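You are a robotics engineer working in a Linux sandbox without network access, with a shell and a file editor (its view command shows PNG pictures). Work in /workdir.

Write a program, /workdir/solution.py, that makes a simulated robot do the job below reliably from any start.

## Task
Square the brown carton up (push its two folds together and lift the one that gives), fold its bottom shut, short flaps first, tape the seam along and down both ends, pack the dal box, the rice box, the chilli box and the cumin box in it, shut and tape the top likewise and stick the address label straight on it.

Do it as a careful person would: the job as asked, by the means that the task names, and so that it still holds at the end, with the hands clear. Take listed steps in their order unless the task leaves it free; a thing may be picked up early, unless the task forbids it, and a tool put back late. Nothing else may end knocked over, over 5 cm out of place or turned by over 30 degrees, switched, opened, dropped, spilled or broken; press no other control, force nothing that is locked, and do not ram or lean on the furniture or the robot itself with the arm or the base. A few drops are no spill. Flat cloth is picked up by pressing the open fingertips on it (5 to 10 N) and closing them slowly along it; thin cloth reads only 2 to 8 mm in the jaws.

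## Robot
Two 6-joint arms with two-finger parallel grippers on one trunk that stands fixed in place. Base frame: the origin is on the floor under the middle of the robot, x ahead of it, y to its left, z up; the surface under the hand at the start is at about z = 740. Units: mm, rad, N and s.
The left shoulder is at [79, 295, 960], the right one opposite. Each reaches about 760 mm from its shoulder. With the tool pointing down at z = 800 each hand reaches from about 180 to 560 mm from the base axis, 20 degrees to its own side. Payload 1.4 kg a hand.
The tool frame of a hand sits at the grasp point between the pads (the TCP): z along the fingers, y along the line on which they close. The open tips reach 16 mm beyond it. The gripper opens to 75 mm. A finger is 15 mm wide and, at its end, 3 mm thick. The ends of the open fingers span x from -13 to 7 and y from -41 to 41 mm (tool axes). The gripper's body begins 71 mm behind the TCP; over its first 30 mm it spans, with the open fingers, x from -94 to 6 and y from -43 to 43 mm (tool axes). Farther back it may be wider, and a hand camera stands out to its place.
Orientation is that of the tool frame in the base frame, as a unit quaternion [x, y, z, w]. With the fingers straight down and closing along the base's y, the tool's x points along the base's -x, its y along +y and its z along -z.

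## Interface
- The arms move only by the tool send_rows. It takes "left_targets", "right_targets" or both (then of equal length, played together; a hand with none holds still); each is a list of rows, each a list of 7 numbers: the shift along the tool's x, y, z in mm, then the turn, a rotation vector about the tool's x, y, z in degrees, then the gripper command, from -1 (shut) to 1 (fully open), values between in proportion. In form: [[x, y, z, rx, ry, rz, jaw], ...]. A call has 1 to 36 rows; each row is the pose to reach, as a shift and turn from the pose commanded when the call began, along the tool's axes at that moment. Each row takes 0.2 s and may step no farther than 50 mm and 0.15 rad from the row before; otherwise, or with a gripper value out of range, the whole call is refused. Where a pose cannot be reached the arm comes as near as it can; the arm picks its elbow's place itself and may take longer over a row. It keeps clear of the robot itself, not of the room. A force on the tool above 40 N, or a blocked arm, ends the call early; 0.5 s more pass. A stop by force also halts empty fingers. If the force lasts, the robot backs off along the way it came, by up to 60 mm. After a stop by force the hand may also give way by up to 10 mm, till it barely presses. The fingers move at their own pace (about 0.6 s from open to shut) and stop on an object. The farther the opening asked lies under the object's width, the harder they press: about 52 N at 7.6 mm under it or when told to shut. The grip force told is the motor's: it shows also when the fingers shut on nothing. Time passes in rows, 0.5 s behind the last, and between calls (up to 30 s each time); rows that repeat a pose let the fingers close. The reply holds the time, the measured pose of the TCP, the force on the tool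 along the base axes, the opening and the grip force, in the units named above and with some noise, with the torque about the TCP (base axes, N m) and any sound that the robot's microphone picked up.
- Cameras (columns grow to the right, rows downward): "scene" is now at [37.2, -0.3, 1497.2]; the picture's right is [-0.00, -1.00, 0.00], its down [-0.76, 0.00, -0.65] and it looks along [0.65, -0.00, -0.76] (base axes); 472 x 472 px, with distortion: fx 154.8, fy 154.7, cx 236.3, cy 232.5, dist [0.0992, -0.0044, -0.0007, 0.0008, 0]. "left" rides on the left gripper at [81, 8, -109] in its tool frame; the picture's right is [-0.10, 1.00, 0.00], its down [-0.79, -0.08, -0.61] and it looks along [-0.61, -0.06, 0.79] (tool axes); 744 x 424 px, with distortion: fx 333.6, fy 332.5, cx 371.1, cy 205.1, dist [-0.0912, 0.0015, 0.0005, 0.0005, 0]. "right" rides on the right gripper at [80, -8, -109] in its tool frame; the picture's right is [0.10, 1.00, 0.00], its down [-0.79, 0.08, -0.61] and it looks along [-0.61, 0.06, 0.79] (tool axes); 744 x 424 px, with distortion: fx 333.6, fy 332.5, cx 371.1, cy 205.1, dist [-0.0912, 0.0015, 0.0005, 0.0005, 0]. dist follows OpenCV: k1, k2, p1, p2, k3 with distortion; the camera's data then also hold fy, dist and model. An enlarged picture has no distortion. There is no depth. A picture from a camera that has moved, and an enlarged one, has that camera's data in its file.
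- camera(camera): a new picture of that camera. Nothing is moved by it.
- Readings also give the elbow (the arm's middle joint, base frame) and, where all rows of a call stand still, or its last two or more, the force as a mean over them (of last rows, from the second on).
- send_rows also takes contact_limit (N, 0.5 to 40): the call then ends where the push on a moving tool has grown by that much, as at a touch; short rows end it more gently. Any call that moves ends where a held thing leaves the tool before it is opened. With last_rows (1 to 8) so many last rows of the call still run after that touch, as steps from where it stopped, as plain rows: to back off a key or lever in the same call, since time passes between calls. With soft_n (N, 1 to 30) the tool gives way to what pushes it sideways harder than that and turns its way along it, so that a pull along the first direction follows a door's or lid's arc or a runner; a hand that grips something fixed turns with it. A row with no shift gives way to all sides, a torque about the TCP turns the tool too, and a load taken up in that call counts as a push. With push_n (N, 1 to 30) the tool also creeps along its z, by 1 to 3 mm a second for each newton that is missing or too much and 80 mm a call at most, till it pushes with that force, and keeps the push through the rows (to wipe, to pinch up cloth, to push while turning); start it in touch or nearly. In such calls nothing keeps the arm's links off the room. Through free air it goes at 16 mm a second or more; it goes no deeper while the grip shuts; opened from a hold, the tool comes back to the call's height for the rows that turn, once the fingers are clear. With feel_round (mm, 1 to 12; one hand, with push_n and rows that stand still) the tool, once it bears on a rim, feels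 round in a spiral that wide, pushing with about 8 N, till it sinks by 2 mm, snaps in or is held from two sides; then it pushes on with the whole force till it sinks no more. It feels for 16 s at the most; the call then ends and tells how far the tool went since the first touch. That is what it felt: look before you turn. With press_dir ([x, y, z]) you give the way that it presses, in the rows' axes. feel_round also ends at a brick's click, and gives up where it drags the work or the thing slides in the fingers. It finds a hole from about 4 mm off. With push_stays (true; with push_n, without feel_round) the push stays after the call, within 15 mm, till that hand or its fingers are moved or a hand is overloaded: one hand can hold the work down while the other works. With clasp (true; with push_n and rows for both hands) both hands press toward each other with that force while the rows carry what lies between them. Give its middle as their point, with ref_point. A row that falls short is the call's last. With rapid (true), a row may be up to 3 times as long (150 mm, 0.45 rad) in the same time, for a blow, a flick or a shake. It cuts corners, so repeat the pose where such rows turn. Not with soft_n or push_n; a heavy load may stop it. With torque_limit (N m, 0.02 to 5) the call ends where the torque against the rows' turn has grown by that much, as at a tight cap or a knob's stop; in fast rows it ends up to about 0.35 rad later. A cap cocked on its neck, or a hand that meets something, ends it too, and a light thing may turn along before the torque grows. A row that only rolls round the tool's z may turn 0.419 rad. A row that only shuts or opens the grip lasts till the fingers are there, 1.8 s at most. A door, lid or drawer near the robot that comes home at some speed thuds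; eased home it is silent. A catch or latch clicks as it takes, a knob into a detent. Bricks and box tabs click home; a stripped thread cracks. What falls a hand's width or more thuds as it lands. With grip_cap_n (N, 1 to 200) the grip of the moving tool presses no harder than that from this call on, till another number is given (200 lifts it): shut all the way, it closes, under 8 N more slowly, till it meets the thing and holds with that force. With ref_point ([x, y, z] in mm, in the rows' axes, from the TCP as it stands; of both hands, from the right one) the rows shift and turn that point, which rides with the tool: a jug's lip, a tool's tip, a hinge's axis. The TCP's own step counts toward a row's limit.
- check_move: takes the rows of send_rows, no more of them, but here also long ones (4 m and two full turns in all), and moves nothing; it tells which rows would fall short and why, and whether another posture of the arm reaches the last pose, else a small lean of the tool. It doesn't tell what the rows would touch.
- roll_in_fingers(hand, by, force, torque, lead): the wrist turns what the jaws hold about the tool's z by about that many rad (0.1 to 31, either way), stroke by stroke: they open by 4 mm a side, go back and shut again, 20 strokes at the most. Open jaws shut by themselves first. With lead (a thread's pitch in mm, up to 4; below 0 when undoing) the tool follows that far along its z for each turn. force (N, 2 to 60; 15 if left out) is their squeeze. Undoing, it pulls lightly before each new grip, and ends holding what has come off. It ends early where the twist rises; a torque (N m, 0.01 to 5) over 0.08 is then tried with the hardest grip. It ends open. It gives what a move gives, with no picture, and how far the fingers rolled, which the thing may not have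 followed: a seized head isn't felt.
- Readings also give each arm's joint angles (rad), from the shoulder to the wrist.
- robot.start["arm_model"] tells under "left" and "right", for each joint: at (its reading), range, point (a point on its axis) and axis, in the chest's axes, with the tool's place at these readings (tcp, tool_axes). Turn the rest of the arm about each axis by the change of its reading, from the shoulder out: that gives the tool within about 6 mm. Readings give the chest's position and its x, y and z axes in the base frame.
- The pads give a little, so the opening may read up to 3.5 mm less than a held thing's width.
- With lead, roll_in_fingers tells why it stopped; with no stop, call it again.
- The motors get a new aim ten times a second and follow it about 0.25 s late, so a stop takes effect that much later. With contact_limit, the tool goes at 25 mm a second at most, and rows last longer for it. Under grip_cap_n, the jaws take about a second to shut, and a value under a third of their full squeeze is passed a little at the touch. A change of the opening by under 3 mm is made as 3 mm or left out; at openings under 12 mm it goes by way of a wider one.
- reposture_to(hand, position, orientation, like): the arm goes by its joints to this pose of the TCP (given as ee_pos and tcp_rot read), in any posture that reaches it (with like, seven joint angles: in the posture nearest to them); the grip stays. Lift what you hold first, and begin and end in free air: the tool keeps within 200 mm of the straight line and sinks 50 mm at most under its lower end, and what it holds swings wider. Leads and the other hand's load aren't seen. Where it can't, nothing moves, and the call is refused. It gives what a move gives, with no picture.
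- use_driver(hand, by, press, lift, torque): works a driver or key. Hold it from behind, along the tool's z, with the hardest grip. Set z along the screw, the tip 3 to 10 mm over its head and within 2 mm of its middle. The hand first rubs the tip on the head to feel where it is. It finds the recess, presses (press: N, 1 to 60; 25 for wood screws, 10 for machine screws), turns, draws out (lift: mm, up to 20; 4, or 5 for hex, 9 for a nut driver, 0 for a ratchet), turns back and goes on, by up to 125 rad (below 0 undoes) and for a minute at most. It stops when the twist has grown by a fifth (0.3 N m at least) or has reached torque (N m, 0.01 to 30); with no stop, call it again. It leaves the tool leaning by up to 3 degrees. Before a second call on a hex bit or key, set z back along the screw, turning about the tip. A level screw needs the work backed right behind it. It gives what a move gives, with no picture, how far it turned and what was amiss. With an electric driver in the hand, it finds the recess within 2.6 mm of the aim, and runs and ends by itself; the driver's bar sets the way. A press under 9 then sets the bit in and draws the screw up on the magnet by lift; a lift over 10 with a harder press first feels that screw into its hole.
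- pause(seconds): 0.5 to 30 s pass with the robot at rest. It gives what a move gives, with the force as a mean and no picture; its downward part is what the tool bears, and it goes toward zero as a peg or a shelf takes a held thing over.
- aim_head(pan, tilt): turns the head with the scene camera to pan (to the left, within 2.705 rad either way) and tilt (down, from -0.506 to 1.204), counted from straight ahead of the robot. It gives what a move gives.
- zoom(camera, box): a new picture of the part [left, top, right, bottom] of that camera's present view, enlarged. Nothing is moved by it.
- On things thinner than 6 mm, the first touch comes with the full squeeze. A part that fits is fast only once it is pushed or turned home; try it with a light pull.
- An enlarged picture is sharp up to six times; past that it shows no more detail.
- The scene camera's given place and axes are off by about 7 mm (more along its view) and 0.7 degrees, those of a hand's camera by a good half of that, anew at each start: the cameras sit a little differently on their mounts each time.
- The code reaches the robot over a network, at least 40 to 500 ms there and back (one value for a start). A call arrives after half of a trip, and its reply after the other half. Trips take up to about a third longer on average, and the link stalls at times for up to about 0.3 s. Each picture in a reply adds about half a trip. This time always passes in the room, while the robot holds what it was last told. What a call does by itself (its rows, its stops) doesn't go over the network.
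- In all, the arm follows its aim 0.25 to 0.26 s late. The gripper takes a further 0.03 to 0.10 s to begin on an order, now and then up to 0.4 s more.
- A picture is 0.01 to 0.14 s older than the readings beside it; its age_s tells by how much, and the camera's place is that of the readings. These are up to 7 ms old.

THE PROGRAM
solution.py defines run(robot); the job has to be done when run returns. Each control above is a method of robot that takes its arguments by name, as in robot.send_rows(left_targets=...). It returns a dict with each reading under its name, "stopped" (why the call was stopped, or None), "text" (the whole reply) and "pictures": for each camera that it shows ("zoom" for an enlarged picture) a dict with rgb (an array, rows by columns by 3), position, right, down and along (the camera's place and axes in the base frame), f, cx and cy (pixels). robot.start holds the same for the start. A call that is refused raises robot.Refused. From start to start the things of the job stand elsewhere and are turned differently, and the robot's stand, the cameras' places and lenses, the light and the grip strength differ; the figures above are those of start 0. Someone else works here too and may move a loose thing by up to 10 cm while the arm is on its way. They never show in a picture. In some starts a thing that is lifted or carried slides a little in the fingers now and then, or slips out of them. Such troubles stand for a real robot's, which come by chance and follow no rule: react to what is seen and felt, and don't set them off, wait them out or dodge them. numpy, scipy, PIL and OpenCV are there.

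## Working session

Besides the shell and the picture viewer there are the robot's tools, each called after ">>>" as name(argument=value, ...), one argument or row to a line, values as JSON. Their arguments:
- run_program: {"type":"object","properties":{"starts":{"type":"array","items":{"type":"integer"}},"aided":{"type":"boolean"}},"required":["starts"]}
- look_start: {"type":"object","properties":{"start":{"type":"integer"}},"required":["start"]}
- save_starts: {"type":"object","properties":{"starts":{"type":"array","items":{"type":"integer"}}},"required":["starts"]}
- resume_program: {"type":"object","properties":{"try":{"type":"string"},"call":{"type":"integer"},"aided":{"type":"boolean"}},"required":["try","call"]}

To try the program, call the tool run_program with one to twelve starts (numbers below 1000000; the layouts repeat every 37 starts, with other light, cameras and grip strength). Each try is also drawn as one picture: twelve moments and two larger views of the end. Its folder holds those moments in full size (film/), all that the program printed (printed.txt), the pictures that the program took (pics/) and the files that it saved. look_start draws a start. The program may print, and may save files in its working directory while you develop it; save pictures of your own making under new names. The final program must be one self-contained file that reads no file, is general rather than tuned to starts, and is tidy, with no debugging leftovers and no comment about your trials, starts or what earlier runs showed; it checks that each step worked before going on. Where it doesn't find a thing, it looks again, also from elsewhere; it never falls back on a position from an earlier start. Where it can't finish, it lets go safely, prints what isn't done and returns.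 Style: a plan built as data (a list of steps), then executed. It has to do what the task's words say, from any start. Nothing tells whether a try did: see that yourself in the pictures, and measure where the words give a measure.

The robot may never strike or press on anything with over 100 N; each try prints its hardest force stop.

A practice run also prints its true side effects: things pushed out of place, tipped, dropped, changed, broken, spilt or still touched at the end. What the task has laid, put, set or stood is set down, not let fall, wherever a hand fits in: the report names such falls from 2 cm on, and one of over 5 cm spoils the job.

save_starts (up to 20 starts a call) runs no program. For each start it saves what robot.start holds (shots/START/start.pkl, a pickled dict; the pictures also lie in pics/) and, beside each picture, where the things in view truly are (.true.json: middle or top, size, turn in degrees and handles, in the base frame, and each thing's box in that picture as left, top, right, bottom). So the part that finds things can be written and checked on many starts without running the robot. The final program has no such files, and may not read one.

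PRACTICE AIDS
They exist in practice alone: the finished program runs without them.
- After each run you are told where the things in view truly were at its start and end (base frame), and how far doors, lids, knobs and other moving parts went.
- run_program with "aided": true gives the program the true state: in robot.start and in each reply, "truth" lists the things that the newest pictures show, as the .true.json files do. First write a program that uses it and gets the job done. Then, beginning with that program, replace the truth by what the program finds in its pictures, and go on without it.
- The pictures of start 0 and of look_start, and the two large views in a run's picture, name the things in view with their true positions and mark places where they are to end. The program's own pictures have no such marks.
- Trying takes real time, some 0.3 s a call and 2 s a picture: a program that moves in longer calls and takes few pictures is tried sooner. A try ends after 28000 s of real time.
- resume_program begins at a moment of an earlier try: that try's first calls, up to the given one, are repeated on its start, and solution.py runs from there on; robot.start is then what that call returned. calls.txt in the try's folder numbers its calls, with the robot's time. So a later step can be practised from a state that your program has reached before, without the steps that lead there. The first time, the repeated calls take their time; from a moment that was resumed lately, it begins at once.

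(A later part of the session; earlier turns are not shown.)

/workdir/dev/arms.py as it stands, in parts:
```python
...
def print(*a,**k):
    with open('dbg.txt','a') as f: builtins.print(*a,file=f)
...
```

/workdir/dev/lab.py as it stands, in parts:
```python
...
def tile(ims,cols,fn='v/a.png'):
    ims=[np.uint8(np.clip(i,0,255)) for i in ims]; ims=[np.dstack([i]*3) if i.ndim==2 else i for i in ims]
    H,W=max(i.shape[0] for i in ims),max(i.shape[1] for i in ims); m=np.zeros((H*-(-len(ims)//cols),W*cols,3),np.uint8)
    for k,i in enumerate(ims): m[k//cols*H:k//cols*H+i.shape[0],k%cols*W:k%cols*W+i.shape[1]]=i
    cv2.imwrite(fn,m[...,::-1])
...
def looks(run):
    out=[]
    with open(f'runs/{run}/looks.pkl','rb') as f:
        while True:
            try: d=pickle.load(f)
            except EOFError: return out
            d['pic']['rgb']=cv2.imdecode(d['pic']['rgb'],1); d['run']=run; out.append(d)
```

```bash
cd /workdir && sed -n 1,300p src/e_job.py
```

```text
# ---------------------------------------------------------------- the steps

class Roller:
    """Leads the roller of the held gun over the carton, and makes up for what the soft arm lags."""

    def __init__(self, rig, c, face):
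        self.rig, self.c, self.face = rig, c, face
        self.trim = ROLLER_SAG * Z

    def at(self, *where, push=np.zeros(3)):
        return rolling(self.c, self.face, *(where + self.trim), push @ [self.c.e, self.c.f, Z])

    def fly(self, *stops):
        self.rig.move(*[self.at(*where) for where in stops], step=30, hold=1)

    def roll(self, *where, along=0, across=0, down=0, feel=False):
        """Goes there, pushing one way. With feel, the wall that it pushes on corrects the carton's place."""
        push = np.array([along, across, -down])
        self.trim = np.where(push, ROLLER_SAG * Z, self.trim)
        for attempt in range(3):
            self.rig.move(self.at(*where, push=push), step=7, hold=1)
            p, R = self.rig.pose('right')
            roller = p + R @ (ROLLER * [1, self.face, 1])
            miss = np.array([*self.c.local(roller), roller[2]]) - where
            if np.abs(miss[push == 0]).max() < 3.5:
                break
            self.trim = self.trim - np.where(push, 0, np.clip(miss, -15, 15))
        if feel:
            self.c = self.c.moved(*np.clip(miss * (push != 0), -25, 25)[:2])


class Job:
    def __init__(self, robot):
        self.rig = Rig(robot)
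        self.eyes = Eyes(self.rig)
        self.boxes = {}
        self.carton = self.spot = self.flat_spot = None
        self.gun = self.gun_home = self.gun_park = self.label = None
        self.edges = self.fixed = None

    def look(self, shape):
        self.carton = self.eyes.carton(self.carton, shape)
        return self.carton

    # -- making room

    def survey(self):
        rig, eyes = self.rig, self.eyes
        rig.call('aim_head', pan=0, tilt=0.95)
        rig.move({h: eased(h, rig.pose(h)[0] + 40 * Z, rig.pose(h)[1]) for h in HANDS})
        rig.rest()
        top, fixed = table_map(eyes.scene())
        self.edges, self.fixed = Room(~top), Room(fixed)
        self.look('flat')
        self.gun = self.gun_home = eyes.gun(None)
        self.label = eyes.label(None)
        self.boxes = {name: eyes.box(name, None) for name in BOXES}
        self.choose_spots()

    def choose_spots(self):
        """Where the carton is squared up and worked on, and where the gun lies meanwhile."""
        edges, fixed = self.edges, self.fixed
        spots = [Place(60 + r * cos(a), r * sin(a), 87 + a) for a in range(-10, 21, 2) for r in range(340, 431, 10)]
        self.spot = spot = min(spots, key=lambda c: (
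            5 * edges.lack(c, POINT, 125) + 5 * fixed.lack(c, POINT, 195) + edges.lack(c.moved(440), POINT, 20) / 2
            + 2 * abs(c.yaw - 94) + abs(np.hypot(c.x - 60, c.y) - 390) / 2))
        flats = [spot.moved(25 + s, t, turn) for s in range(-40, 101, 20) for t in range(-40, 41, 10) for turn in (-15, -10, -5, 0)]
        gun = Room(covered(self.gun, GUN_SHAPE))
        self.flat_spot = flat = min(flats, key=lambda c: (
            5 * edges.lack(c, patch(-300, 130, 0, 0), 90) + 5 * fixed.lack(c, FLAT_SHAPE, 25) + gun.lack(c, PRISING_ZONE, 10) / 2
            + c.distance(spot.moved(25)) / 2 + abs(c.yaw - spot.yaw)))
        work = Room(covered(spot, WORK_ZONE))
        parks = [Place(x, y, bearing([x - 60, y + 300]) + a)
                 for x in range(300, 521, 20) for y in range(-600, -299, 20) for a in (-100, -90, -80, -72, 72, 80, 90, 100)]
        self.gun_park = min(parks, key=lambda g: (
            5 * edges.lack(g, GUN_SHAPE, 5) + 5 * fixed.lack(g, GUN_SHAPE, 25) + work.lack(g, GUN_SHAPE, 0)
            + abs(np.hypot(g.x - 60, g.y + 300) - 360) / 3))

    def clear_boxes(self):
        sweep = [covered(self.carton.toward(self.flat_spot, k), FLAT_SHAPE) for k in (0, 0.5, 1)]
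        zone = Room(np.any(sweep + [covered(self.spot, WORK_ZONE), covered(self.flat_spot, PRISING_ZONE)], 0))
        for name in sorted(BOXES, key=lambda n: zone.lack(self.boxes[n], POINT, 500)):
            for attempt in range(4):
                if not zone.lack(self.boxes[name], box_shape(name), 0):
                    break
                try:
                    self.move_box(name, self.free_place(name, zone))
                    break
                except Slipped:
                    self.free_hand('left')
                    self.boxes[name] = self.eyes.box(name, self.boxes[name])

    def free_place(self, name, zone):
        shape = box_shape(name)
        others = Room(np.any([self.edges.free < 0] + [covered(p, box_shape(n)) for n, p in self.boxes.items() if n != name], 0))
        places = [Place(x, y, yaw) for x in range(240, 741, 20) for y in range(100, 681, 20) for yaw in (0, 45, 90, 135)]
        cost = lambda p: (9 * self.fixed.lack(p, shape, 40) + 9 * others.lack(p, shape, 28) + 9 * zone.lack(p, shape, 12)
                          + max(0, abs(np.hypot(p.x - 60, p.y - 300) - 370) - 100) / 2
                          + 4 * max(0, np.hypot(p.x - 60, p.y - 300) - 590) + p.distance(self.boxes[name]) / 20)
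        handy = lambda p, grips: min(awkward(p, name, grip) for grip in grips)
        return min(sorted(places, key=cost)[:120], key=lambda p: cost(p) + 3 * handy(p, CARRYING_GRIPS) + min(handy(p, packing_grips(name)), 40))

    # -- the boxes

    def take_box(self, name, grips):
        """Takes the box by the handiest of the grips, given with their handicaps, and returns that grip."""
        rig = self.rig
        width = BOXES[name][1]
        for attempt in range(3):
            box = self.boxes[name] = self.eyes.box(name, self.boxes[name])
            grip = min(grips, key=lambda g: awkward(box, name, g) + grips[g])
            rig.swing(on_box(box, name, grip, 130, 75), on_box(box, name, grip, 15, back=45), hold=1)
            box = self.boxes[name] = self.eyes.box(name, box, 'left')
            rig.move(on_box(box, name, grip, back=45), on_box(box, name, grip), step=15, hold=2)
            rig.jaws('left', 0, hold=5, grip_cap_n=SQUEEZE[name])
            if width - 8 < rig.gap('left') < 70:
                return grip
            rig.jaws('left', 75)
            rig.move(on_box(box, name, grip, back=45), on_box(box, name, grip, 130))
            rig.rest('left')
        raise Trouble('could not take the %s box' % name)

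    def move_box(self, name, to):
        rig = self.rig
        ways = lambda grip: [(awkward(p, name, grip), p) for p in (to, to.moved(turn=180))]
        grip = self.take_box(name, {grip: min(ways(grip))[0] for grip in CARRYING_GRIPS})
        to = min(ways(grip))[1]
        rig.move(on_box(self.boxes[name], name, grip, 100), step=25)
        rig.swing(on_box(to, name, grip, 100), on_box(to, name, grip, 25))
        rig.move(on_box(to, name, grip), step=10, hold=1)
        rig.jaws('left', 75)
        rig.move(on_box(to, name, grip, back=45), on_box(to, name, grip, 130))
        self.boxes[name] = to
        rig.rest('left')

    def pack(self, name):
        """Brings the box where it can be gripped for its slot, puts it in and sees that it is there."""
        grips = packing_grips(name)
        for attempt in range(6):
            c = self.centre('open', FACE['top'] - 35)
            if self.eyes.packed(name, c):
                del self.boxes[name]
                return
            self.boxes[name] = box = self.eyes.box(name, self.boxes[name])
            try:
                if attempt < 2 and min(awkward(box, name, g) for g in grips) > 14:
                    self.move_box(name, self.free_place(name, Room(covered(c, patch(-240, 240, -190, 190)))))
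                else:
                    self.put_in(name, self.take_box(name, dict.fromkeys(grips, 0)))
            except Slipped:
                self.free_hand('left')
        raise Trouble('the %s box is not in the carton' % name)

    def put_in(self, name, grip):
        rig, box = self.rig, self.boxes[name]
        s, t = SLOTS[name][:2]
        rig.move(on_box(box, name, grip, 60), on_box(box, name, grip, 160), on_box(box, name, grip, 255), step=25)
        c = self.look('open')
        inside = lambda lift, out=1: on_box(c.moved(s * (0.5 + out / 2), t * out), name, grip._replace(turn=0), lift + 8)
        rig.swing(inside(250, 0.3), inside(200, 0.3), hold=1)
        grep(self, 'above', True)
        rig.move(inside(160, 0.3), inside(110, 0.9), step=15)
        for out in (1, 1.2, 0.8):
            rig.move(inside(85, out), inside(40, out), step=12, hold=2)
            grep(self, 'half')
            if rig.pose('left')[0][2] < rig.aim['left'].p[2] + 13:
                break
            rig.move(inside(85, out), step=15)
        else:
            raise Trouble('the %s box does not go in' % name)
        rig.move(inside(0, out), step=10, hold=2)
        grep(self, 'in')
        rig.jaws('left', BOXES[name][1] + 10)
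        rig.move(inside(40, out), inside(70, out), inside(130, 0.5), inside(200, 0.3), step=20)
        rig.rest('left')

    # -- the gun

    def take_gun(self, taping):
        rig = self.rig
        for attempt in range(3):
            rig.swing(on_gun(self.gun, taping, 150, gap=70), on_gun(self.gun, taping, 70), hold=1)
            self.gun = self.eyes.gun(self.gun, 'right')
            rig.move(on_gun(self.gun, taping, 45), on_gun(self.gun, taping), step=15, hold=2)
            rig.jaws('right', 0)
            if 15 < rig.gap('right') < 32:
                rig.move(on_gun(self.gun, taping, 40, True), step=15)
                return
            rig.jaws('right', 70)
            rig.move(on_gun(self.gun, taping, 130))
            rig.rest('right')
            self.gun = self.eyes.gun(self.gun)
        raise Trouble('could not take the tape gun')

    def lay_gun(self, place, taping):
        rig = self.rig
        try:
            rig.swing(on_gun(place, taping, 100, True), on_gun(place, taping, 30, True))
            rig.move(on_gun(place, taping, 0, True), on_gun(place, taping), step=10, hold=1)
        except Slipped:
            pass
        self.gun = place
        self.free_hand('right')

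    def free_hand(self, hand):
        rig = self.rig
        rig.jaws(hand, 70)
        p, R = rig.pose(hand)
        rig.move({hand: eased(hand, p + max(30, (990 if self.carton.distance(Place(*p)) < 150 else 900) - p[2]) * Z, R)})
        rig.rest(hand)

    def bring_gun(self, place):
        """Has the gun lie at the place, by way of its parking place if one grip can't do it."""
        for attempt in range(5):
            self.gun = gun = self.eyes.gun(self.gun)
            if gun.distance(place) < 25 and abs(wrap(gun.yaw - place.yaw)) < 8:
                return
            taping, to = max(((taping, to) for to in (place, self.gun_park) for taping in (False, True)),
                             key=lambda way: min(margin(on_gun(gun, way[0])), margin(on_gun(way[1], way[0])), 2))
            try:
                self.take_gun(taping)
                self.rig.move(on_gun(self.gun, taping, 100, True), step=25)
            except Slipped:
                self.free_hand('right')
                continue
            self.lay_gun(to, taping)
        raise Trouble('could not put the tape gun in its place')

    def park_gun(self):
        self.bring_gun(self.gun_park)

    def return_gun(self):
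        self.bring_gun(self.gun_home)

    # -- squaring up

    def place_flat(self):
        """Drags the flat carton with a fingertip on each end."""
        rig, to = self.rig, self.flat_spot
        self.gun = self.eyes.gun(self.gun)
        if Room(covered(self.gun, GUN_SHAPE)).lack(to, PRISING_ZONE, 0):
            self.park_gun()
        on = lambda c, z, force=0: {**pressing('left', c.at(60, 0, z), force), **pressing('right', c.at(-230, 0, z), force)}
        for attempt in range(3):
            c = self.look('flat')
            if c.distance(to) < 18 and abs(c.yaw - to.yaw) < 4:
                return
            rig.swing(on(c, 880), on(c, 775))
            rig.move(on(c, 753), on(c, 753, 6), step=8, hold=1)
            rig.move(*[on(c.toward(to, k), 753, 6) for k in (0.25, 0.5, 0.75, 1)], step=12, hold=2)
            rig.move(on(to, 765), on(to, 880), step=25)
            self.carton = to
            rig.rest()

    def prise(self, higher, hardest):
        """Pushes the folds together and lifts the right one. Tells whether it gave."""
        rig, c = self.rig, self.carton
        level = lambda z: prising(c, 0, dict.fromkeys(HANDS, z), out=17)
        span = lambda: np.linalg.norm(rig.tip('left') - rig.tip('right'))
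        rig.swing(level(880), level(770))
        rig.move(level(736), step=12, hold=2)
        floor = {h: rig.tip(h)[2] for h in HANDS}
        floor['right'] += higher
        at = lambda angle: prising(c, angle, floor, np.interp(angle, [9, 15, 32, 42, 60, 90], [hardest, hardest - 3, 13, 6, 2, 1]))
        rig.move(prising(c, 2, floor, 0, 15), prising(c, 2, floor, 3), prising(c, 2, floor, 10), step=6, hold=1)
        flat = span()
        rig.move(*map(at, range(2, 33, 3)), step=12, hold=2)
        grep(self, 'p32 %.0f' % (flat - span()))
        if span() > flat - 9:
            rig.move(*map(at, range(29, 4, -6)), prising(c, 5, floor), prising(c, 5, floor, 0, 30), level(880), step=15)
            return False
        rig.move(*map(at, range(35, 102, 3)), hold=1)
        return True

    def overbend(self):
        """Takes the walls well past the upright, so that they spring back to it."""
        rig, c = self.rig, self.carton
        rig.move({'left': touch('left', c.at(170, 0, 770), leaning(c, -50))}, {'left': touch('left', c.at(260, 0, 900), leaning(c, -40))})
        rig.move(*[overbending(c, a, force=np.interp(a, [101, 120], [0, 4])) for a in range(104, 135, 3)], hold=10)
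        grep(self, 'bent')
        rig.move(*[overbending(c, a, 190) for a in range(135, 80, -5)], overbending(c, 80, 230))

    def square_up(self):
        for higher, hardest in ((0, 20), (-2, 24), (2, 24), (0, 28), (-4, 24), (4, 24)):
            self.place_flat()
            if self.prise(higher, hardest):
                self.overbend()
            self.rig.rest()
            if self.eyes.squared(self.carton):
                self.carton = self.carton.moved(-15)
                return
        raise Trouble('the folds did not give')

    # -- moving the carton

    def slide(self, z, line, to):
        """Takes the carton between two fingertips and slides it to another place. Standing on its flaps, it is lifted a little."""
        rig, c = self.rig, self.carton
```

```bash
cd /workdir && sed -n 301,548p src/e_job.py; cat dev/truth.py dev/full.py dev/b.sh dev/lab.py
```

```text
        force, lift, turn = 4 + 1.5 * (len(BOXES) - len(self.boxes)), 12 * (z > 860), to.yaw - c.yaw
        on = lambda place, *how: squeezing(place, line + place.yaw - c.yaw, *how)
        tips = lambda: np.array([*(rig.tip('left') + rig.tip('right'))[:2] / 2, bearing(rig.tip('left') - rig.tip('right'))])
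        rig.move(on(c, z, 0, 25))
        rig.move(on(c, z), on(c, z, force), step=8, hold=1)
        wanted, aim = tips() + to - np.array(c), to
        rig.move(*[on(c.toward(to, k), z + lift, force) for k in np.linspace(0, 1, 3 + int(abs(turn) / 7))], step=15, hold=2)
        for attempt in range(3):
            lag = wrap(wanted - tips())
            grep(self, 'lag %s' % lag.round())
            if np.all(np.abs(lag) < [6, 6, 2]):
                break
            aim = Place(*(to + np.clip(aim + lag - to, -25, 25)))
            rig.move(on(aim, z + lift, force), step=10, hold=2)
        rig.move(on(to, z, force), on(to, z), on(to, z, 0, 25), step=10)
        self.carton = to
        return line + turn

    def centre(self, shape, z):
        """Brings the carton back to its spot if it has strayed."""
        c, aim = self.look(shape), self.spot
        for attempt in range(2):
            if c.distance(self.spot) < 25 and abs(c.yaw - self.spot.yaw) < 6:
                break
            self.rig.swing(squeezing(c, c.yaw, z + 70, out=70))
            line = self.slide(z, c.yaw, aim)
            self.rig.move(squeezing(aim, line, z + 70, out=70))
            self.rig.rest()
            c = self.look(shape)
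            aim = aim.moved(turn=np.clip(aim.yaw - c.yaw, -12, 12))
        return c

    def turn_round(self, side):
        rig, z = self.rig, FACE[side] - 35
        line = self.look(side).yaw
        rig.swing(squeezing(self.carton, line, z + 60, out=70))
        for yaw, normal in ((135, 0), (225, 90), (180 + self.spot.yaw, 180)):
            c = self.look(side)
            rig.move(*[squeezing(c, a, z, out=30) for a in np.linspace(line, c.yaw - normal, 10)])
            line = self.slide(z, c.yaw - normal, self.spot._replace(yaw=yaw))
        self.carton = self.spot
        rig.move(squeezing(self.carton, line, z + 60, out=70))
        rig.rest()

    def roll_over(self, shape, heights, first, last):
        """Lifts the carton between both hands and rolls it about its long axis."""
        rig, c, spot = self.rig, self.centre(shape, heights[0]), self.spot
        low, high, end = heights
        rig.swing(clasping(c, low + 70, 25, out=60))
        rig.move(clasping(c, low, first, out=25))
        rig.move(clasping(c, low, first), clasping(c, low, first, 10), step=8, hold=1)
        grep(self, 'clasped')
        rig.move(clasping(spot, high, first, 10), step=10, hold=1)
        rig.move(*[clasping(spot, high, a, 10) for a in range(first + 5, last + 1, 5)], hold=1)
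        grep(self, 'rolled', True)
        rig.move(clasping(spot, end - 5, last, 10, weight=0), step=8, hold=1)
        grep(self, 'down')
        rig.move(clasping(spot, end, last), clasping(spot, end, last, out=25), step=8)
        rig.move(clasping(spot, end + 90, min(last, 160), out=70))
        self.carton = spot
        rig.rest()

    def stand_up(self):
        self.roll_over('tube', (832, 920, 877), 25, 115)

    def flip(self):
        self.roll_over('bottom', (855, 908, 814), 8, 188)

    # -- the flaps

    def fold_short(self, side):
        """At the bottom the flaps are overbent and stay. At the top the boxes are in the way of that, so a hand keeps them down."""
        rig, z = self.rig, FACE[side]
        c = self.centre('stand' if side == 'bottom' else 'open', z - 40)
        most, t = (160, 0) if side == 'bottom' else (105, -20)
        on = lambda *how, **more: on_short_flaps(c, *how, t=t, **more)
        off = lambda *hands: rig.move(*[on(z, a, 10, hands=hands) for a in range(most - 10, 39, -10)], on(z + 20, 20, 70, hands=hands), step=20)
        rig.swing(on(z + 30, 0, 70), on(z, 0, 25))
        rig.move(*[on(z, a, force=np.interp(a, [0, 20, 90, 130], [0, 2, 2, 4])) for a in np.linspace(0, most, 1 + most // 10)], step=15)
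        rig.pause(12)
        grep(self, 'short')
        if side == 'bottom':
            off(*HANDS)
            rig.rest()
        else:
            off('right')
            rig.swing(bridging(c, z, 80, back=220), bridging(c, z, 80, back=100), bridging(c, z, 70, back=55))
            rig.move(bridging(c, z, 0, 3, 55), bridging(c, z, 0, 3), bridging(c, z, -15, 15), step=8, hold=1)
            grep(self, 'bridge', True)
            off('left')

    def fold_long(self, side):
        """Creases one long flap after the other, while the other hand backs the carton up."""
        rig, z = self.rig, FACE[side]
        c = self.look('bottom ajar') if side == 'bottom' else self.carton
        near = lambda *how, s=0: on_near_flap(c.moved(s), z, *how)
        far = lambda *how, s=0: on_far_flap(c.moved(s), z, *how)
        push = lambda angle: np.interp(angle, [0, 12], [0, 7.5])
        level = lambda angle: push(angle) * np.interp(angle, [40, 85], [1, 0])
        lever = lambda angle: np.interp(angle, [50, 90], [64, 56])

        def fold(stops):
            rig.move(*stops, step=12, hold=15)
            grep(self, 'long', True)

        def reach_behind():
            rig.swing(far(0, 85, 0, 25, s=-160), far(0, 45, 0, 25, s=-120))
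            rig.move(far(0, 45, 0, 24, s=-60), far(0, 45, 0, 22, s=-10), far(0, 45, 0, 8), step=25, hold=1)

        rig.swing(near(0, 125, 0, 50, s=80), near(0, 64, 0, 12, s=40 * (side == 'top')))
        if side == 'top':
            rig.move(*[near(a, 70, 1.2 * push(a), s=40) for a in range(0, 71, 5)], step=12, hold=3)
            grep(self, 'near', True)
            fold([{**near(a, 66, 9, s=40), **bridging(c, z, lift, force, back)}
                  for a, lift, force, back in ((72, -8, 8, 0), (76, 0, 6, 45), (82, 5, 4, 90), (90, 15, 0, 130), (95, 80, 0, 220))])
            reach_behind()
        else:
            reach_behind()
            fold([{**near(a, lever(a), push(a)), **far(0, 43, level(a))} for a in range(0, 96, 5)])
        rig.move(near(80, 56, 0, 5), near(45, 56, 0, 12), near(0, 20, 0, 20), near(0, -16, 0, 15), step=20)
        grep(self, 'eased')
        fold([{**near(0, -16, level(a)), **far(a, lever(a), push(a))} for a in range(0, 96, 5)])
        rig.move(*[far(a, 56, 0, 8) for a in (90, 75, 60, 45)], step=15)
        rig.move({**near(0, 80, 0, 50, s=60), **far(40, 56, 0, 50, s=-120)})
        rig.rest()

    # -- taping

    def hold_down(self, side):
        c, z = self.centre(side, FACE[side] - 35), FACE[side]
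        grep(self, 'creased')
        self.rig.swing(holding(c, z + 110, 0, s=110), holding(c, z + 65, 0))
        self.rig.move(holding(c, z + 30, 4), holding(c, z, 12), holding(c, z, 22), step=8, hold=1)
        grep(self, 'held', True)

    def let_go(self, side):
        self.rig.move(holding(self.carton, FACE[side] + 10, 0), holding(self.carton, FACE[side] + 70, 0, s=130), step=20)
        self.rig.rest('left')

    def tape_half(self, side):
        """Rolls tape up the right end and on to just past the middle of the seam."""
        for attempt in range(3):
            self.park_gun()
            try:
                self.take_gun(True)
                self.roll_tape(side)
                break
            except Slipped:
                self.free_hand('right')
        else:
            raise Trouble('the tape gun kept slipping')
        self.lay_gun(self.gun_park, True)
        self.let_go(side)
        self.park_gun()
        grep(self, 'taped', True)

    def roll_tape(self, side):
        """The stroke runs the way that the roller pays the tape out, which depends on how the gun lay."""
        rig, top = self.rig, FACE[side]
        gun = Roller(rig, self.look(side), self.eyes.gun_face)
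        end, near, crest = -END - ROLLER_RADIUS, -HALF - ROLLER_SIDE, top + ROLLER_RADIUS
        rig.move({**on_gun(self.gun, True, 190, True), **holding(gun.c, top, 22)}, step=30)
        rig.swing(gun.at(-230, 0, top + 70))
        gun.fly((-80, -30, top + 60), (-15, near - 25, top + 50), (-15, near - 25, top - 25))
        gun.roll(-15, near, top - 25, across=2.5, feel=True)
        grep(self, 'side')
        gun.fly((-15, near - 20, top - 25), (-15, near - 20, top + 45), (-80, -30, top + 50), (end - 35, 0, top + 45))
        if gun.face > 0:
            gun.fly((end - 30, 0, top - 58))
            rig.move(holding(gun.c, top, 22, 2))
            gun.roll(end, 0, top - 58, along=6)
            grep(self, 'wall')
            gun.roll(end, 0, top - 8, along=6, feel=True)
            grep(self, 'wall', True)
            gun.roll(end, 0, crest + 4, along=2)
            rig.move(holding(gun.c, top, 16))
            gun.roll(-110, 0, crest + 4)
            gun.roll(-110, 0, crest, down=7)
            grep(self, 'top')
            gun.roll(14, 0, crest, down=7)
            grep(self, 'mid')
            gun.fly((10, 0, top + 25), (0, 0, top + 110))
        else:
            gun.fly((end - 30, 0, top - 15))
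            gun.roll(end, 0, top - 15, along=2, feel=True)
            gun.fly((end - 20, 0, top - 15), (end - 20, 0, top + 45), (14, 0, top + 45))
            gun.roll(14, 0, crest, down=7)
            grep(self, 'mid')
            gun.roll(-114, 0, crest, down=7)
            grep(self, 'top')
            gun.fly((-114, 0, top + 25), (end - 22, 0, top + 25))
            gun.roll(end - 15, 0, top - 10)
            rig.move(holding(gun.c, top, 22, 2))
            gun.roll(end, 0, top - 10, along=6)
            grep(self, 'wall')
            gun.roll(end, 0, top - 60, along=6)
            grep(self, 'wall', True)
            gun.fly((end - 15, 0, top - 55), (end - 90, 0, top - 20))
        gun.fly((-230, 0, top + 70))

    # -- the label

    def stick_label(self):
        rig, top = self.rig, FACE['top']
        to = self.look('top').moved(t=-42)
        self.label = label = self.eyes.label(self.label)
        rig.swing(on_label(label, -110, 880, 30), on_label(label, -85, 822), hold=1)
        rig.move(on_label(label, -35, 812), step=12, hold=1)
        rig.jaws('right', 0)
        rig.move(on_label(label, -50, 830), on_label(label, -70, 890), step=8)
        rig.move(on_label(label, -80, top + 110))
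        rig.swing(on_label(to, -27, top + 105, dip=32), hold=2)
        rig.move(on_label(to, -27, top + 4, dip=32), step=8, hold=2)
        rig.swing(pressing('left', to.at(60, 0, top + 70)), pressing('left', to.at(25, 0, top + 15)))
        rig.move(pressing('left', to.at(25, 0, top), 5), step=8, hold=2)
        rig.jaws('right', 12)
        rig.move(on_label(to, -70, top + 10, dip=32), step=8)
        rig.move(on_label(to, -130, top + 90, dip=32))
        rig.rest('right')
        for s in (40, 14, -14, -40):
            rig.move(*[pressing('left', to.at(s, t, top + z), force) for t in (-22, 22) for z, force in ((12, 0), (0, 6), (0, 6), (12, 0))], step=20)
        rig.move(pressing('left', to.at(60, 0, top + 70)))
        rig.rest('left')


# ---------------------------------------------------------------- the plan

def shut(side):
    return [('fold the short flaps of the ' + side, Job.fold_short, side),
            ('fold the long flaps of the ' + side, Job.fold_long, side),
            ('hold the %s down' % side, Job.hold_down, side),
            ('tape one end and half the seam of the ' + side, Job.tape_half, side),
            ('turn the carton round', Job.turn_round, side),
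            ('hold the %s down' % side, Job.hold_down, side),
            ('tape the other end and half of the ' + side, Job.tape_half, side)]


PLAN = [('find the things', Job.survey),
        ('make room', Job.clear_boxes),
        ('square the carton up', Job.square_up),
        ('lay the tape gun ready', Job.park_gun),
        ('stand the carton bottom up', Job.stand_up),
        *shut('bottom'),
        ('turn the carton over', Job.flip),
        *[('pack the %s box' % name, Job.pack, name) for name in BOXES],
        *shut('top'),
        ('stick the label on', Job.stick_label),
        ('put the tape gun back', Job.return_gun)]


class TruthEyes:
    def __init__(self, rig): self.rig = rig; self._scene = None; self.gun_face = int(os.environ.get('FACE', 1))
    def zoom(self, P, half):
        if self._scene is None: self._scene = self.rig.call('camera', camera='scene')['pictures']['scene']
        c = self._scene; d = (np.array(P) - c['position']) @ np.array([c['right'], c['down'], c['along']]).T
        x = d[:2] / d[2]; u = c['f'] * x * (1 + 0.099 * (x @ x)) + [c['cx'], c['cy']]; w = half * c['f'] / np.linalg.norm(d)
        return self.rig.call('zoom', camera='scene', box=[int(v) for v in np.clip([u[0] - w, u[1] - w, u[0] + w, u[1] + w], 0, 472)])
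    def scene(self):
        self._scene = self.rig.call('camera', camera='scene')['pictures']['scene']; self._all = {t['name']: t for t in self.rig.state['truth']}
        if HEADS and not DRY[0]:
            keep = self._scene; c = self._all.get('brown carton inside'); P = np.array([*c['top'][:2], 745.]) - [0, 80, 0] if c else np.array([450., -50, 745])
            for pan, tilt in HEADS:
                self.rig.call('aim_head', pan=pan, tilt=tilt); self._scene = None; self.zoom(P, 290); record(self.rig, 'head', (pan, tilt))
            self._scene = keep
        pickle.dump(self._scene, open('scene.pkl', 'wb')); pickle.dump(self._all, open('all.pkl', 'wb')); return View(self._scene)
    def find(self, name, guess, z, half, camera='scene'):
        if camera != 'scene': self.rig.call('camera', camera=camera)
        elif guess is None: return self._all[name]
        else: self.zoom(guess.at(0, 0, z), half)
        pics = self.rig.state.get('pictures')
        if T(self.rig, name) is None: self.rig.call('camera', camera='scene')
        record(self.rig, name, (camera, guess and tuple(guess), getattr(self, 'shape', None)), pics)
        return T(self.rig, name)
    def carton(self, guess, shape):
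        self.shape = shape; t = self.find('brown carton inside', guess and guess.moved(-85 * (shape == 'flat')), 745 if shape == 'flat' else 850, 290 if shape == 'flat' else 240)
        if DRY[0] and guess: return guess
        if t is None:
            t = T(self.rig, 'brown carton')
            if t is None: log('   carton not listed'); return guess
            p = Place(*t['centre'][:2], t['yaw']); t = dict(yaw=p.yaw, top=min((p.moved(t=k * 86.5 * (shape not in ('flat', 'tube')) - 44.5 * (shape in ('flat', 'tube')) * np.sign(p.f[0])) for k in (1, -1)), key=guess.distance))
        yaw = guess.yaw if guess else 90
        p = Place(*t['top'][:2], yaw + wrap(t['yaw'] - yaw, 180))
        if shape in ('flat', 'tube'): p = p.moved(t=44.5)
        if not guess or p.distance(guess) > 3: log('   carton', shape, np.round(p), 'guess', guess and np.round(guess))
        return p
    def gun(self, guess, camera='scene'):
        t = self.find('red tape gun', guess, 770, 260, camera)
        if DRY[0]: return guess or Place(*t['centre'][:2], t['yaw']).moved(-55, 17)
        if t is None: return guess
        self.gun_face = 1 if t['tilt'] < 90 else -1
        p = Place(*t['centre'][:2], t['yaw']).moved(-55, 17 * self.gun_face)
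        if not guess or p.distance(guess) > 12 or 8 < t['tilt'] < 170: log('   gun', t['centre'], t['yaw'], t['tilt'], 'guess', guess and np.round(guess))
        return p
    def box(self, name, guess, camera='scene'):
        t = self.find(name + ' box', guess, 770, 200, camera)
        if t is None or DRY[0] and guess: return guess
        yaw = guess.yaw if guess else 0
        p = Place(*t['centre'][:2], yaw + wrap(t['yaw'] - yaw, 180))
        if guess and (p.distance(guess) > 8 or t['tilt'] > 3): log('   ', name, t['centre'], t['yaw'], t['tilt'], 'guess', np.round(guess))
        return p
    def squared(self, c):
        self.shape = 'tube'; self.find('brown carton inside', c, 860, 260); t = T(self.rig, 'brown carton left wall') or T(self.rig, 'brown carton back wall')
        return DRY[0] or t is None or abs(t['now'] - 90) < 30
    def packed(self, name, c):
        if DRY[0]: DRY.append(name); return DRY.count(name) > 2
        t = T(self.rig, name + ' box') or self.find(name + ' box', c, 800, 200)
        if t and c.distance(Place(*t['centre'])) < 110: log('   packed', name, c.local(t['centre']).round(), t['centre'][2], round(wrap(t['yaw'] - c.yaw, 180)), t['tilt']); return True
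        return t is None
    def label(self, guess):
        t = self.find('address label', guess, 815, 160)
        return guess if t is None else Place(*t['centre'][:2], t['yaw'] + 90)
DRY = [False]
HEADS = [(0.7, 0.95), (-0.7, 0.95), (0.55, 0.3), (-0.55, 0.3), (0, 0.2), (0, 1.2), (0, 0.95)]
def record(rig, name, info, pics=None):
    if DRY[0]: return
    pic = dict(list((pics or rig.state['pictures']).values())[0]); pic['rgb'] = cv2.imencode('.png', pic['rgb'])[1]
    with open('looks.pkl', 'ab') as f: pickle.dump(dict(name=name, info=info, pic=pic, truth={t['name']: t for t in rig.state.get('truth', [])}, time=rig.state['time'], poses={h: rig.pose(h) for h in HANDS}), f)
def gun_true(rig):
    t = T(rig, 'red tape gun')
    if t is None or 'handles' not in t: return None
    p, R = rig.pose('right'); F = JOB[0].eyes.gun_face; u0, w0 = R[:, 0], -F * R[:, 2]; G0 = np.column_stack([u0, np.cross(u0, w0), w0]); c = np.array(t['centre'], float)
    def f(x):
        G = Rotation.from_rotvec(x).as_matrix() @ G0
        return np.r_[G @ [-93.5, 17, 0] - (t['handles'][0] - c), 1.5 * (np.degrees(np.arccos(G[2, 2])) - t['tilt']), (G[:2, 0] @ [-sin(t['yaw']), cos(t['yaw'])]) * 90, x * 2]
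    G = Rotation.from_rotvec(least_squares(f, np.zeros(3)).x).as_matrix() @ G0
    return c + G @ [141, 50, 0], p + R @ (ROLLER * [1, F, 1])
def grep(job, tag, pic=False):
    rig = job.rig
    if pic: TruthEyes.zoom(DEVEYES(rig), job.carton.at(0, 0, 870), 260)
    rep(rig, tag)
    if 10 < rig.gap('right') < 35 and rig.pose('right')[0][2] > 900:
        g = gun_true(rig)
        if g: log('      roller true', truec(job).local(g[0]).round(), round(g[0][2]), 'err', (g[0] - g[1]).round())
_de = []
def DEVEYES(rig):
    if not _de: _de.append(TruthEyes(rig))
    return _de[0]
if 'Eyes' not in globals(): Eyes = TruthEyes
def truec(job):
    t = T(job.rig, 'brown carton inside')
    return Place(*t['top'][:2], job.carton.yaw + wrap(t['yaw'] - job.carton.yaw, 180)) if t else job.carton
def run(robot):
    job = Job(robot); restore(job); first = getattr(job, 'step', 0) + (0 if not hasattr(job, 'done') else job.done)
    for k, (what, step, *args) in list(enumerate(PLAN))[first:LAST]:
        job.step, job.done = k, 0
        log('==', k, what, 'call', NCALL[0], 't=%.0f' % job.rig.state['time'])
        step(job, *args)
        if k == 0: log('== spot', np.round(job.spot), 'flat', np.round(job.flat_spot), 'park', np.round(job.gun_park))
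        job.done = 1; job.rig.pause(0.5); save_state(job.rig)
    job.eyes.carton(job.carton, 'top')
LAST = 99
#!/bin/bash
# b.sh experiment.py : truth eyes unless V=1
cd /workdir
if [ -n "$V" ]; then S=$(ls src/*.py | grep -v z_); else S=$(ls src/*.py | grep -v -e z_ -e c_); fi
cat $S dev/dbg.py dev/truth.py "$@" > solution.py
echo "raw_run = run; run = guarded(run)" >> solution.py
import pickle,json,glob,os,sys,numpy as np
os.chdir('/workdir')
exec(''.join(open(f).read() for f in sorted(glob.glob('src/*.py')) if 'z_' not in f))
np.set_printoptions(suppress=True,linewidth=200,precision=2)
SURVEY=(0,3,7,13,17,20,24,29)
def survey(s): return pickle.load(open(f'runs/054_start{s}/survey.pkl','rb'))
def shot(s): return pickle.load(open(f'shots/{s}/start.pkl','rb'))
def truth_of(s):
    th={}
    for cc in ['scene','right','left']:
        for t in json.load(open('/workdir/shots/%d/pics/000_%s.true.json'%(s,cc)))['things']: th[t['name']]=t
    return th
def tile(ims,cols,fn='v/a.png'):
    ims=[np.uint8(np.clip(i,0,255)) for i in ims]; ims=[np.dstack([i]*3) if i.ndim==2 else i for i in ims]
    H,W=max(i.shape[0] for i in ims),max(i.shape[1] for i in ims); m=np.zeros((H*-(-len(ims)//cols),W*cols,3),np.uint8)
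    for k,i in enumerate(ims): m[k//cols*H:k//cols*H+i.shape[0],k%cols*W:k%cols*W+i.shape[1]]=i
    cv2.imwrite(fn,m[...,::-1])
def load(fn):
    d=json.load(open(fn[:-4]+'.json')); d={k:(np.array(v,float) if isinstance(v,list) and k not in('box',) else v) for k,v in d.items()}
    d['rgb']=cv2.imread(fn)[...,::-1].copy(); return d
def topview(view,place,z,s=(-200,200),t=(-120,120),res=1.0):
    S,Tt=np.meshgrid(np.arange(s[0],s[1],res),np.arange(t[0],t[1],res))
    return view.sample(view.picture['rgb'],place.at(0,0,z)+S[...,None]*place.e+Tt[...,None]*place.f)

def looks(run):
    out=[]
    with open(f'runs/{run}/looks.pkl','rb') as f:
        while True:
            try: d=pickle.load(f)
            except EOFError: return out
            d['pic']['rgb']=cv2.imdecode(d['pic']['rgb'],1); d['run']=run; out.append(d)
```

```bash
cd /workdir && cat dev/dbg.py dev/f.sh; ls runs | tail -30 | tr '\n' ' '; nproc; free -g | head -2
```

```text
# ======== development hooks
import os, pickle, glob, builtins, traceback
np.set_printoptions(suppress=True, linewidth=200)
def log(*a):
    with open('dbg.txt', 'a') as f: builtins.print(*a, file=f)
def T(rig, name):
    for t in rig.state.get('truth', []):
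        if t['name'] == name: return t
def cstate(rig):
    o = {}
    for t in rig.state.get('truth', []):
        n = t['name']
        if n.startswith('brown'):
            n = ''.join(w[0] for w in n.split()[2:]) or 'C'
            o[n] = t['now'] if 'now' in t else (t.get('centre', t.get('top')), t.get('yaw'), t.get('tilt'))
    return ' '.join('%s:%s' % (k, str(o[k]).replace('.0', '').replace(' ', '')) for k in (('i',) if 'i' in o else ('C',)) + ('lw','lbf','rbf','fbf','bbf','ltf','rtf','ftf','btf') if k in o and (k in 'iC' or min(abs(o[k]), abs(o[k] - 90)) > 2.2))
def rep(rig, tag='', hands=HANDS):
    o = []
    for h in hands:
        p, R = rig.pose(h)
        if np.linalg.norm(p - REST[h].p) < 30: continue
        o.append('%s tip%s e%s F%s g%.0f' % (h[0], rig.tip(h).round().astype(int), (p - rig.aim[h].p).round().astype(int), np.round(rig.state[h + '_contact_force']).astype(int), rig.gap(h)))
    log('%s t=%.0f' % (tag, rig.state['time']), ' | '.join(o), cstate(rig))
_send, _call = Rig.send, Rig.call
def send(self, rows, options):
    for h in rows[0]:
        ms = [solve(h, *r[h][:2]) for r in rows]; k = int(np.argmin([m[1] for m in ms]))
        if ms[k][1] < 0.3: log('  !! reach', h, k, len(rows), rows[k][h].p.round(), ms[k][0].round(), round(ms[k][1], 1), [f.name + ':%d' % f.lineno for f in traceback.extract_stack()[-5:-2]])
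    try: _send(self, rows, options)
    finally: save_state(self)
def call(self, name, **a):
    if name == 'reposture_to': log('  !! resync', a['hand'], (self.pose(a['hand'])[0] - REST[a['hand']].p).round())
    r = _call(self, name, **a); NCALL[0] += 1
    extra = [l for l in r['text'].split('\n') if l and not l.startswith(('time','left_','right_','chest','head pan','left joints','right joints'))]
    if name in ('send_rows', 'pause') and (extra or r['stopped']): log('  ##', round(r['time']), ' '.join(extra)[:330 if 'reach' in r['text'] else 70])
    return r
Rig.send, Rig.call = send, call
JOB = [None]; NCALL = [0]
def key(s): return np.r_[s['left_ee_pos'], s['right_ee_pos']]
def save_state(rig):
    d = {k: v for k, v in vars(JOB[0]).items() if k not in ('rig', 'eyes', 'edges', 'fixed')}
    if JOB[0].edges is not None and not os.path.exists('rooms.pkl'): pickle.dump((JOB[0].edges.free, JOB[0].fixed.free), open('rooms.pkl', 'wb'))
    e = {k: v for k, v in vars(JOB[0].eyes).items() if k != 'rig' and not k.startswith('_')}
    with open('state2.pkl', 'ab') as f: pickle.dump((rig.state['time'], key(rig.state), pack(rig.aim), pack(d), pack(e)), f)
def pack(v):
    if isinstance(v, (Place, Goal)): return ('@', type(v).__name__, tuple(v))
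    if isinstance(v, dict): return {k: pack(x) for k, x in v.items()}
    if isinstance(v, list): return [pack(x) for x in v]
    return v
def unpack(v):
    if isinstance(v, tuple) and len(v) == 3 and isinstance(v[0], str) and v[0] == '@': return globals()[v[1]](*v[2])
    if isinstance(v, dict): return {k: unpack(x) for k, x in v.items()}
    if isinstance(v, list): return [unpack(x) for x in v]
    return v
def states(fn):
    with open(fn, 'rb') as f:
        while True:
            try: yield pickle.load(f)
            except EOFError: return
def restore(job):
    JOB[0] = job; s = job.rig.state; best = None
    if s['time'] == 0: return
    for fn in sorted(glob.glob('/workdir/runs/*/state2.pkl'))[::-1]:
        for e in states(fn):
            if -0.01 < s['time'] - e[0] < 4 and np.abs(e[1] - key(s)).max() < 3 and (best is None or e[0] > best[0]): best = e; src = fn
        if best and abs(best[0] - s['time']) < 0.01: break
    if best:
        job.rig.aim = unpack(best[2]); vars(job).update(unpack(best[3])); vars(job.eyes).update(unpack(best[4]))
        job.edges, job.fixed = Room.__new__(Room), Room.__new__(Room); job.edges.free, job.fixed.free = pickle.load(open(src.replace('state2', 'rooms'), 'rb'))
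    log('restored', best and best[0], s['time'])

def guarded(f):
    def run(robot):
        try: f(robot)
        except Exception: log(traceback.format_exc()[-200:].replace('\n', ' '))
        try: robot.camera(camera='scene')
        except Exception: pass
    return run
#!/bin/bash
grep -v 'heard: rip' | sed 's/  */ /g; s/\[ /[/g; s/,None//; s/\.0\b//g; s/\. / /g; s/\.\]/]/g' | cut -c1-${W:-190}
060_start7 061_start7 062_start7 063_start7 064_start7 065_start7 066_start7 067_start7 068_start0 068_start13 068_start24 068_start7 069_start0 069_start17 069_start20 069_start24 069_start3 069_start7 070_start0 070_start17 070_start24 071_start17 072_start17 073_start7 074_start17 075_start0 075_start13 075_start16 075_start2 075_start7 2
               total        used        free      shared  buff/cache   available
Mem:               3           0           3           0           0           3
```

```bash
cd /workdir && cat > /tmp/l.py <<'E'
exec(open('dev/lab.py').read())
L=looks('075_start2')
from collections import Counter
print(Counter((d['name'],d['info'][0] if d['name']!='head' else '',d['info'][2] if d['name'].startswith('brown') else '') for d in L))
d=L[10]; print(d['name'],{k:v for k,v in d['pic'].items() if k!='rgb'})
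for t in d['truth'].values():
    if 'carton' in t['name'] or 'gun' in t['name'] or 'label' in t['name']: print(t)
E
python3 /tmp/l.py
```

```text
Counter({('brown carton inside', 'scene', 'bottom'): 9, ('red tape gun', 'scene', ''): 8, ('head', '', ''): 7, ('brown carton inside', 'scene', 'open'): 5, ('dal box', 'scene', ''): 3, ('red tape gun', 'right', ''): 3, ('brown carton inside', 'scene', 'tube'): 3, ('dal box', 'left', ''): 2, ('brown carton inside', 'scene', 'flat'): 2, ('rice box', 'scene', ''): 2, ('chilli box', 'scene', ''): 1, ('chilli box', 'left', ''): 1, ('brown carton inside', 'scene', 'stand'): 1, ('brown carton inside', 'scene', 'bottom ajar'): 1, ('rice box', 'left', ''): 1})
dal box {'position': array([281.8, 274. , 966.3]), 'right': array([-0.13,  0.99, -0.  ]), 'down': array([0.78, 0.1 , 0.61]), 'along': array([ 0.61,  0.08, -0.79]), 'f': 333.6, 'cx': 371.1, 'cy': 205.1, 'fy': 332.5, 'dist': array([-0.09,  0.  ,  0.  ,  0.  ,  0.  ]), 'model': 'radial', 'age_s': 0.045}
{'name': 'brown carton inside', 'top': [430.0, 87.0, 828.0], 'size': [228.0, 158.0], 'yaw': -106.0}
{'name': 'address label', 'centre': [793.0, -231.0, 815.0], 'size': [76.0, 114.0, 0.0], 'yaw': -127.0, 'tilt': 0, 'foot_top_z': [814.0, 816.0]}
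{'name': 'brown carton left bottom flap', 'centre': [396.0, 133.0, 749.0], 'handles': [[355.0, 116.0, 750.0]], 'moves': 'turns', 'axis': [-0.27, -0.96, 0.03], 'pivot': [438.0, 121.0, 749.0], 'now': 0.0, 'shut_open': [90.0, 0.0]}
{'name': 'brown carton front bottom flap', 'centre': [383.0, 100.0, 742.0], 'handles': [[360.0, 147.0, 742.0]], 'moves': 'turns', 'axis': [0.27, 0.96, 0.0], 'pivot': [424.0, 89.0, 742.0], 'now': 0.0, 'shut_open': [90.0, 0.0]}
{'name': 'brown carton left wall', 'centre': [482.0, 108.0, 749.0], 'moves': 'turns', 'axis': [-0.96, 0.27, 0.0], 'pivot': [459.0, 27.0, 750.0], 'now': 2.0, 'shut_open': [90.0, 0.0]}
{'name': 'brown carton left top flap', 'centre': [569.0, 84.0, 749.0], 'handles': [[602.0, 74.0, 749.0]], 'moves': 'turns', 'axis': [0.27, 0.96, -0.03], 'pivot': [527.0, 96.0, 749.0], 'now': 0.0, 'shut_open': [90.0, 0.0]}
{'name': 'brown carton front top flap', 'centre': [563.0, 49.0, 742.0], 'handles': [[596.0, 39.0, 742.0]], 'moves': 'turns', 'axis': [-0.27, -0.96, 0.0], 'pivot': [522.0, 61.0, 742.0], 'now': 0.0, 'shut_open': [90.0, 0.0]}
{'name': 'brown carton back bottom flap', 'centre': [336.0, -63.0, 752.0], 'handles': [[292.0, -91.0, 752.0]], 'moves': 'turns', 'axis': [-0.27, -0.96, 0.0], 'pivot': [378.0, -75.0, 752.0], 'now': 0.0, 'shut_open': [90.0, 0.0]}
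{'name': 'brown carton back wall', 'centre': [426.0, -89.0, 752.0], 'moves': 'turns', 'axis': [-0.96, 0.27, 0.0], 'pivot': [393.0, -204.0, 750.0], 'now': 178.0, 'shut_open': [90.0, 0.0]}
{'name': 'brown carton right bottom flap', 'centre': [330.0, -98.0, 745.0], 'handles': [[304.0, -62.0, 744.0]], 'moves': 'turns', 'axis': [0.27, 0.96, -0.03], 'pivot': [372.0, -110.0, 745.0], 'now': -0.0, 'shut_open': [90.0, 0.0]}
{'name': 'brown carton back top flap', 'centre': [516.0, -114.0, 752.0], 'handles': [[550.0, -124.0, 752.0]], 'moves': 'turns', 'axis': [0.27, 0.96, 0.0], 'pivot': [475.0, -103.0, 752.0], 'now': 0.0, 'shut_open': [90.0, 0.0]}
{'name': 'red tape gun', 'centre': [500.0, -304.0, 769.0], 'size': [307.0, 125.0, 58.0], 'yaw': 6.0, 'tilt': 0, 'foot_top_z': [740.0, 798.0], 'handles': [[409.0, -331.0, 769.0]]}
```

```bash
cd /workdir && cat > /tmp/l.py <<'E'
exec(open('dev/lab.py').read())
L=looks('075_start2')
print([(k,d['name'][:5],d['info'][-1]) for k,d in enumerate(L) if d['name'].startswith('brown')])
sel=[];seen={}
for k,d in enumerate(L):
    if d['name'].startswith('brown'):
        sh=d['info'][2]; seen[sh]=seen.get(sh,0)+1
        if seen[sh] in ((1,3,5,9) if sh=='bottom' else (1,5) if sh=='open' else (1,)): sel.append(k)
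print(sel)
tile([cv2.resize(L[k]['pic']['rgb'],(300,300),interpolation=cv2.INTER_AREA) for k in sel],5)
print(L[sel[0]]['pic']['position'],L[sel[0]]['pic']['f'])
for d in L[:7]: print(d['info'],d['pic']['position'],d['pic']['f'],d['pic']['rgb'].shape,d['pic']['along'].round(4),d['pic']['cx'],d['pic']['cy'])
E
python3 /tmp/l.py
```

```text
[(15, 'brown', 'flat'), (16, 'brown', 'flat'), (17, 'brown', 'tube'), (19, 'brown', 'tube'), (20, 'brown', 'tube'), (21, 'brown', 'stand'), (22, 'brown', 'bottom ajar'), (23, 'brown', 'bottom'), (26, 'brown', 'bottom'), (28, 'brown', 'bottom'), (29, 'brown', 'bottom'), (30, 'brown', 'bottom'), (31, 'brown', 'bottom'), (32, 'brown', 'bottom'), (35, 'brown', 'bottom'), (37, 'brown', 'bottom'), (38, 'brown', 'open'), (42, 'brown', 'open'), (43, 'brown', 'open'), (44, 'brown', 'open'), (48, 'brown', 'open')]
[15, 17, 21, 22, 23, 28, 30, 37, 38, 48]
[  31.6   -0.1 1489.8] 704.4
(0.7, 0.95) [  13.3   49.8 1489.6] 709.6 (472, 472, 3) [ 0.44  0.37 -0.81] -30.6 61.9
(-0.7, 0.95) [  13.3  -49.8 1489.6] 716.7 (472, 472, 3) [ 0.44 -0.37 -0.81] 521.2 50.5
(0.55, 0.3) [  40.3   52.8 1549.9] 845.0 (472, 472, 3) [ 0.81  0.5  -0.29] -157.8 -549.4
(-0.55, 0.3) [  40.3  -52.9 1549.9] 845.6 (472, 472, 3) [ 0.81 -0.5  -0.29] 663.6 -550.2
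(0, 0.2) [  55.2   -0.1 1560. ] 827.4 (472, 472, 3) [ 0.98 -0.   -0.2 ] 250.2 -528.2
(0, 1.2) [  12.8   -0.1 1472.5] 694.3 (472, 472, 3) [ 0.36 -0.   -0.93] 244.8 339.8
(0, 0.95) [  31.6   -0.1 1489.8] 693.4 (472, 472, 3) [ 0.58 -0.   -0.81] 244.8 148.5
```

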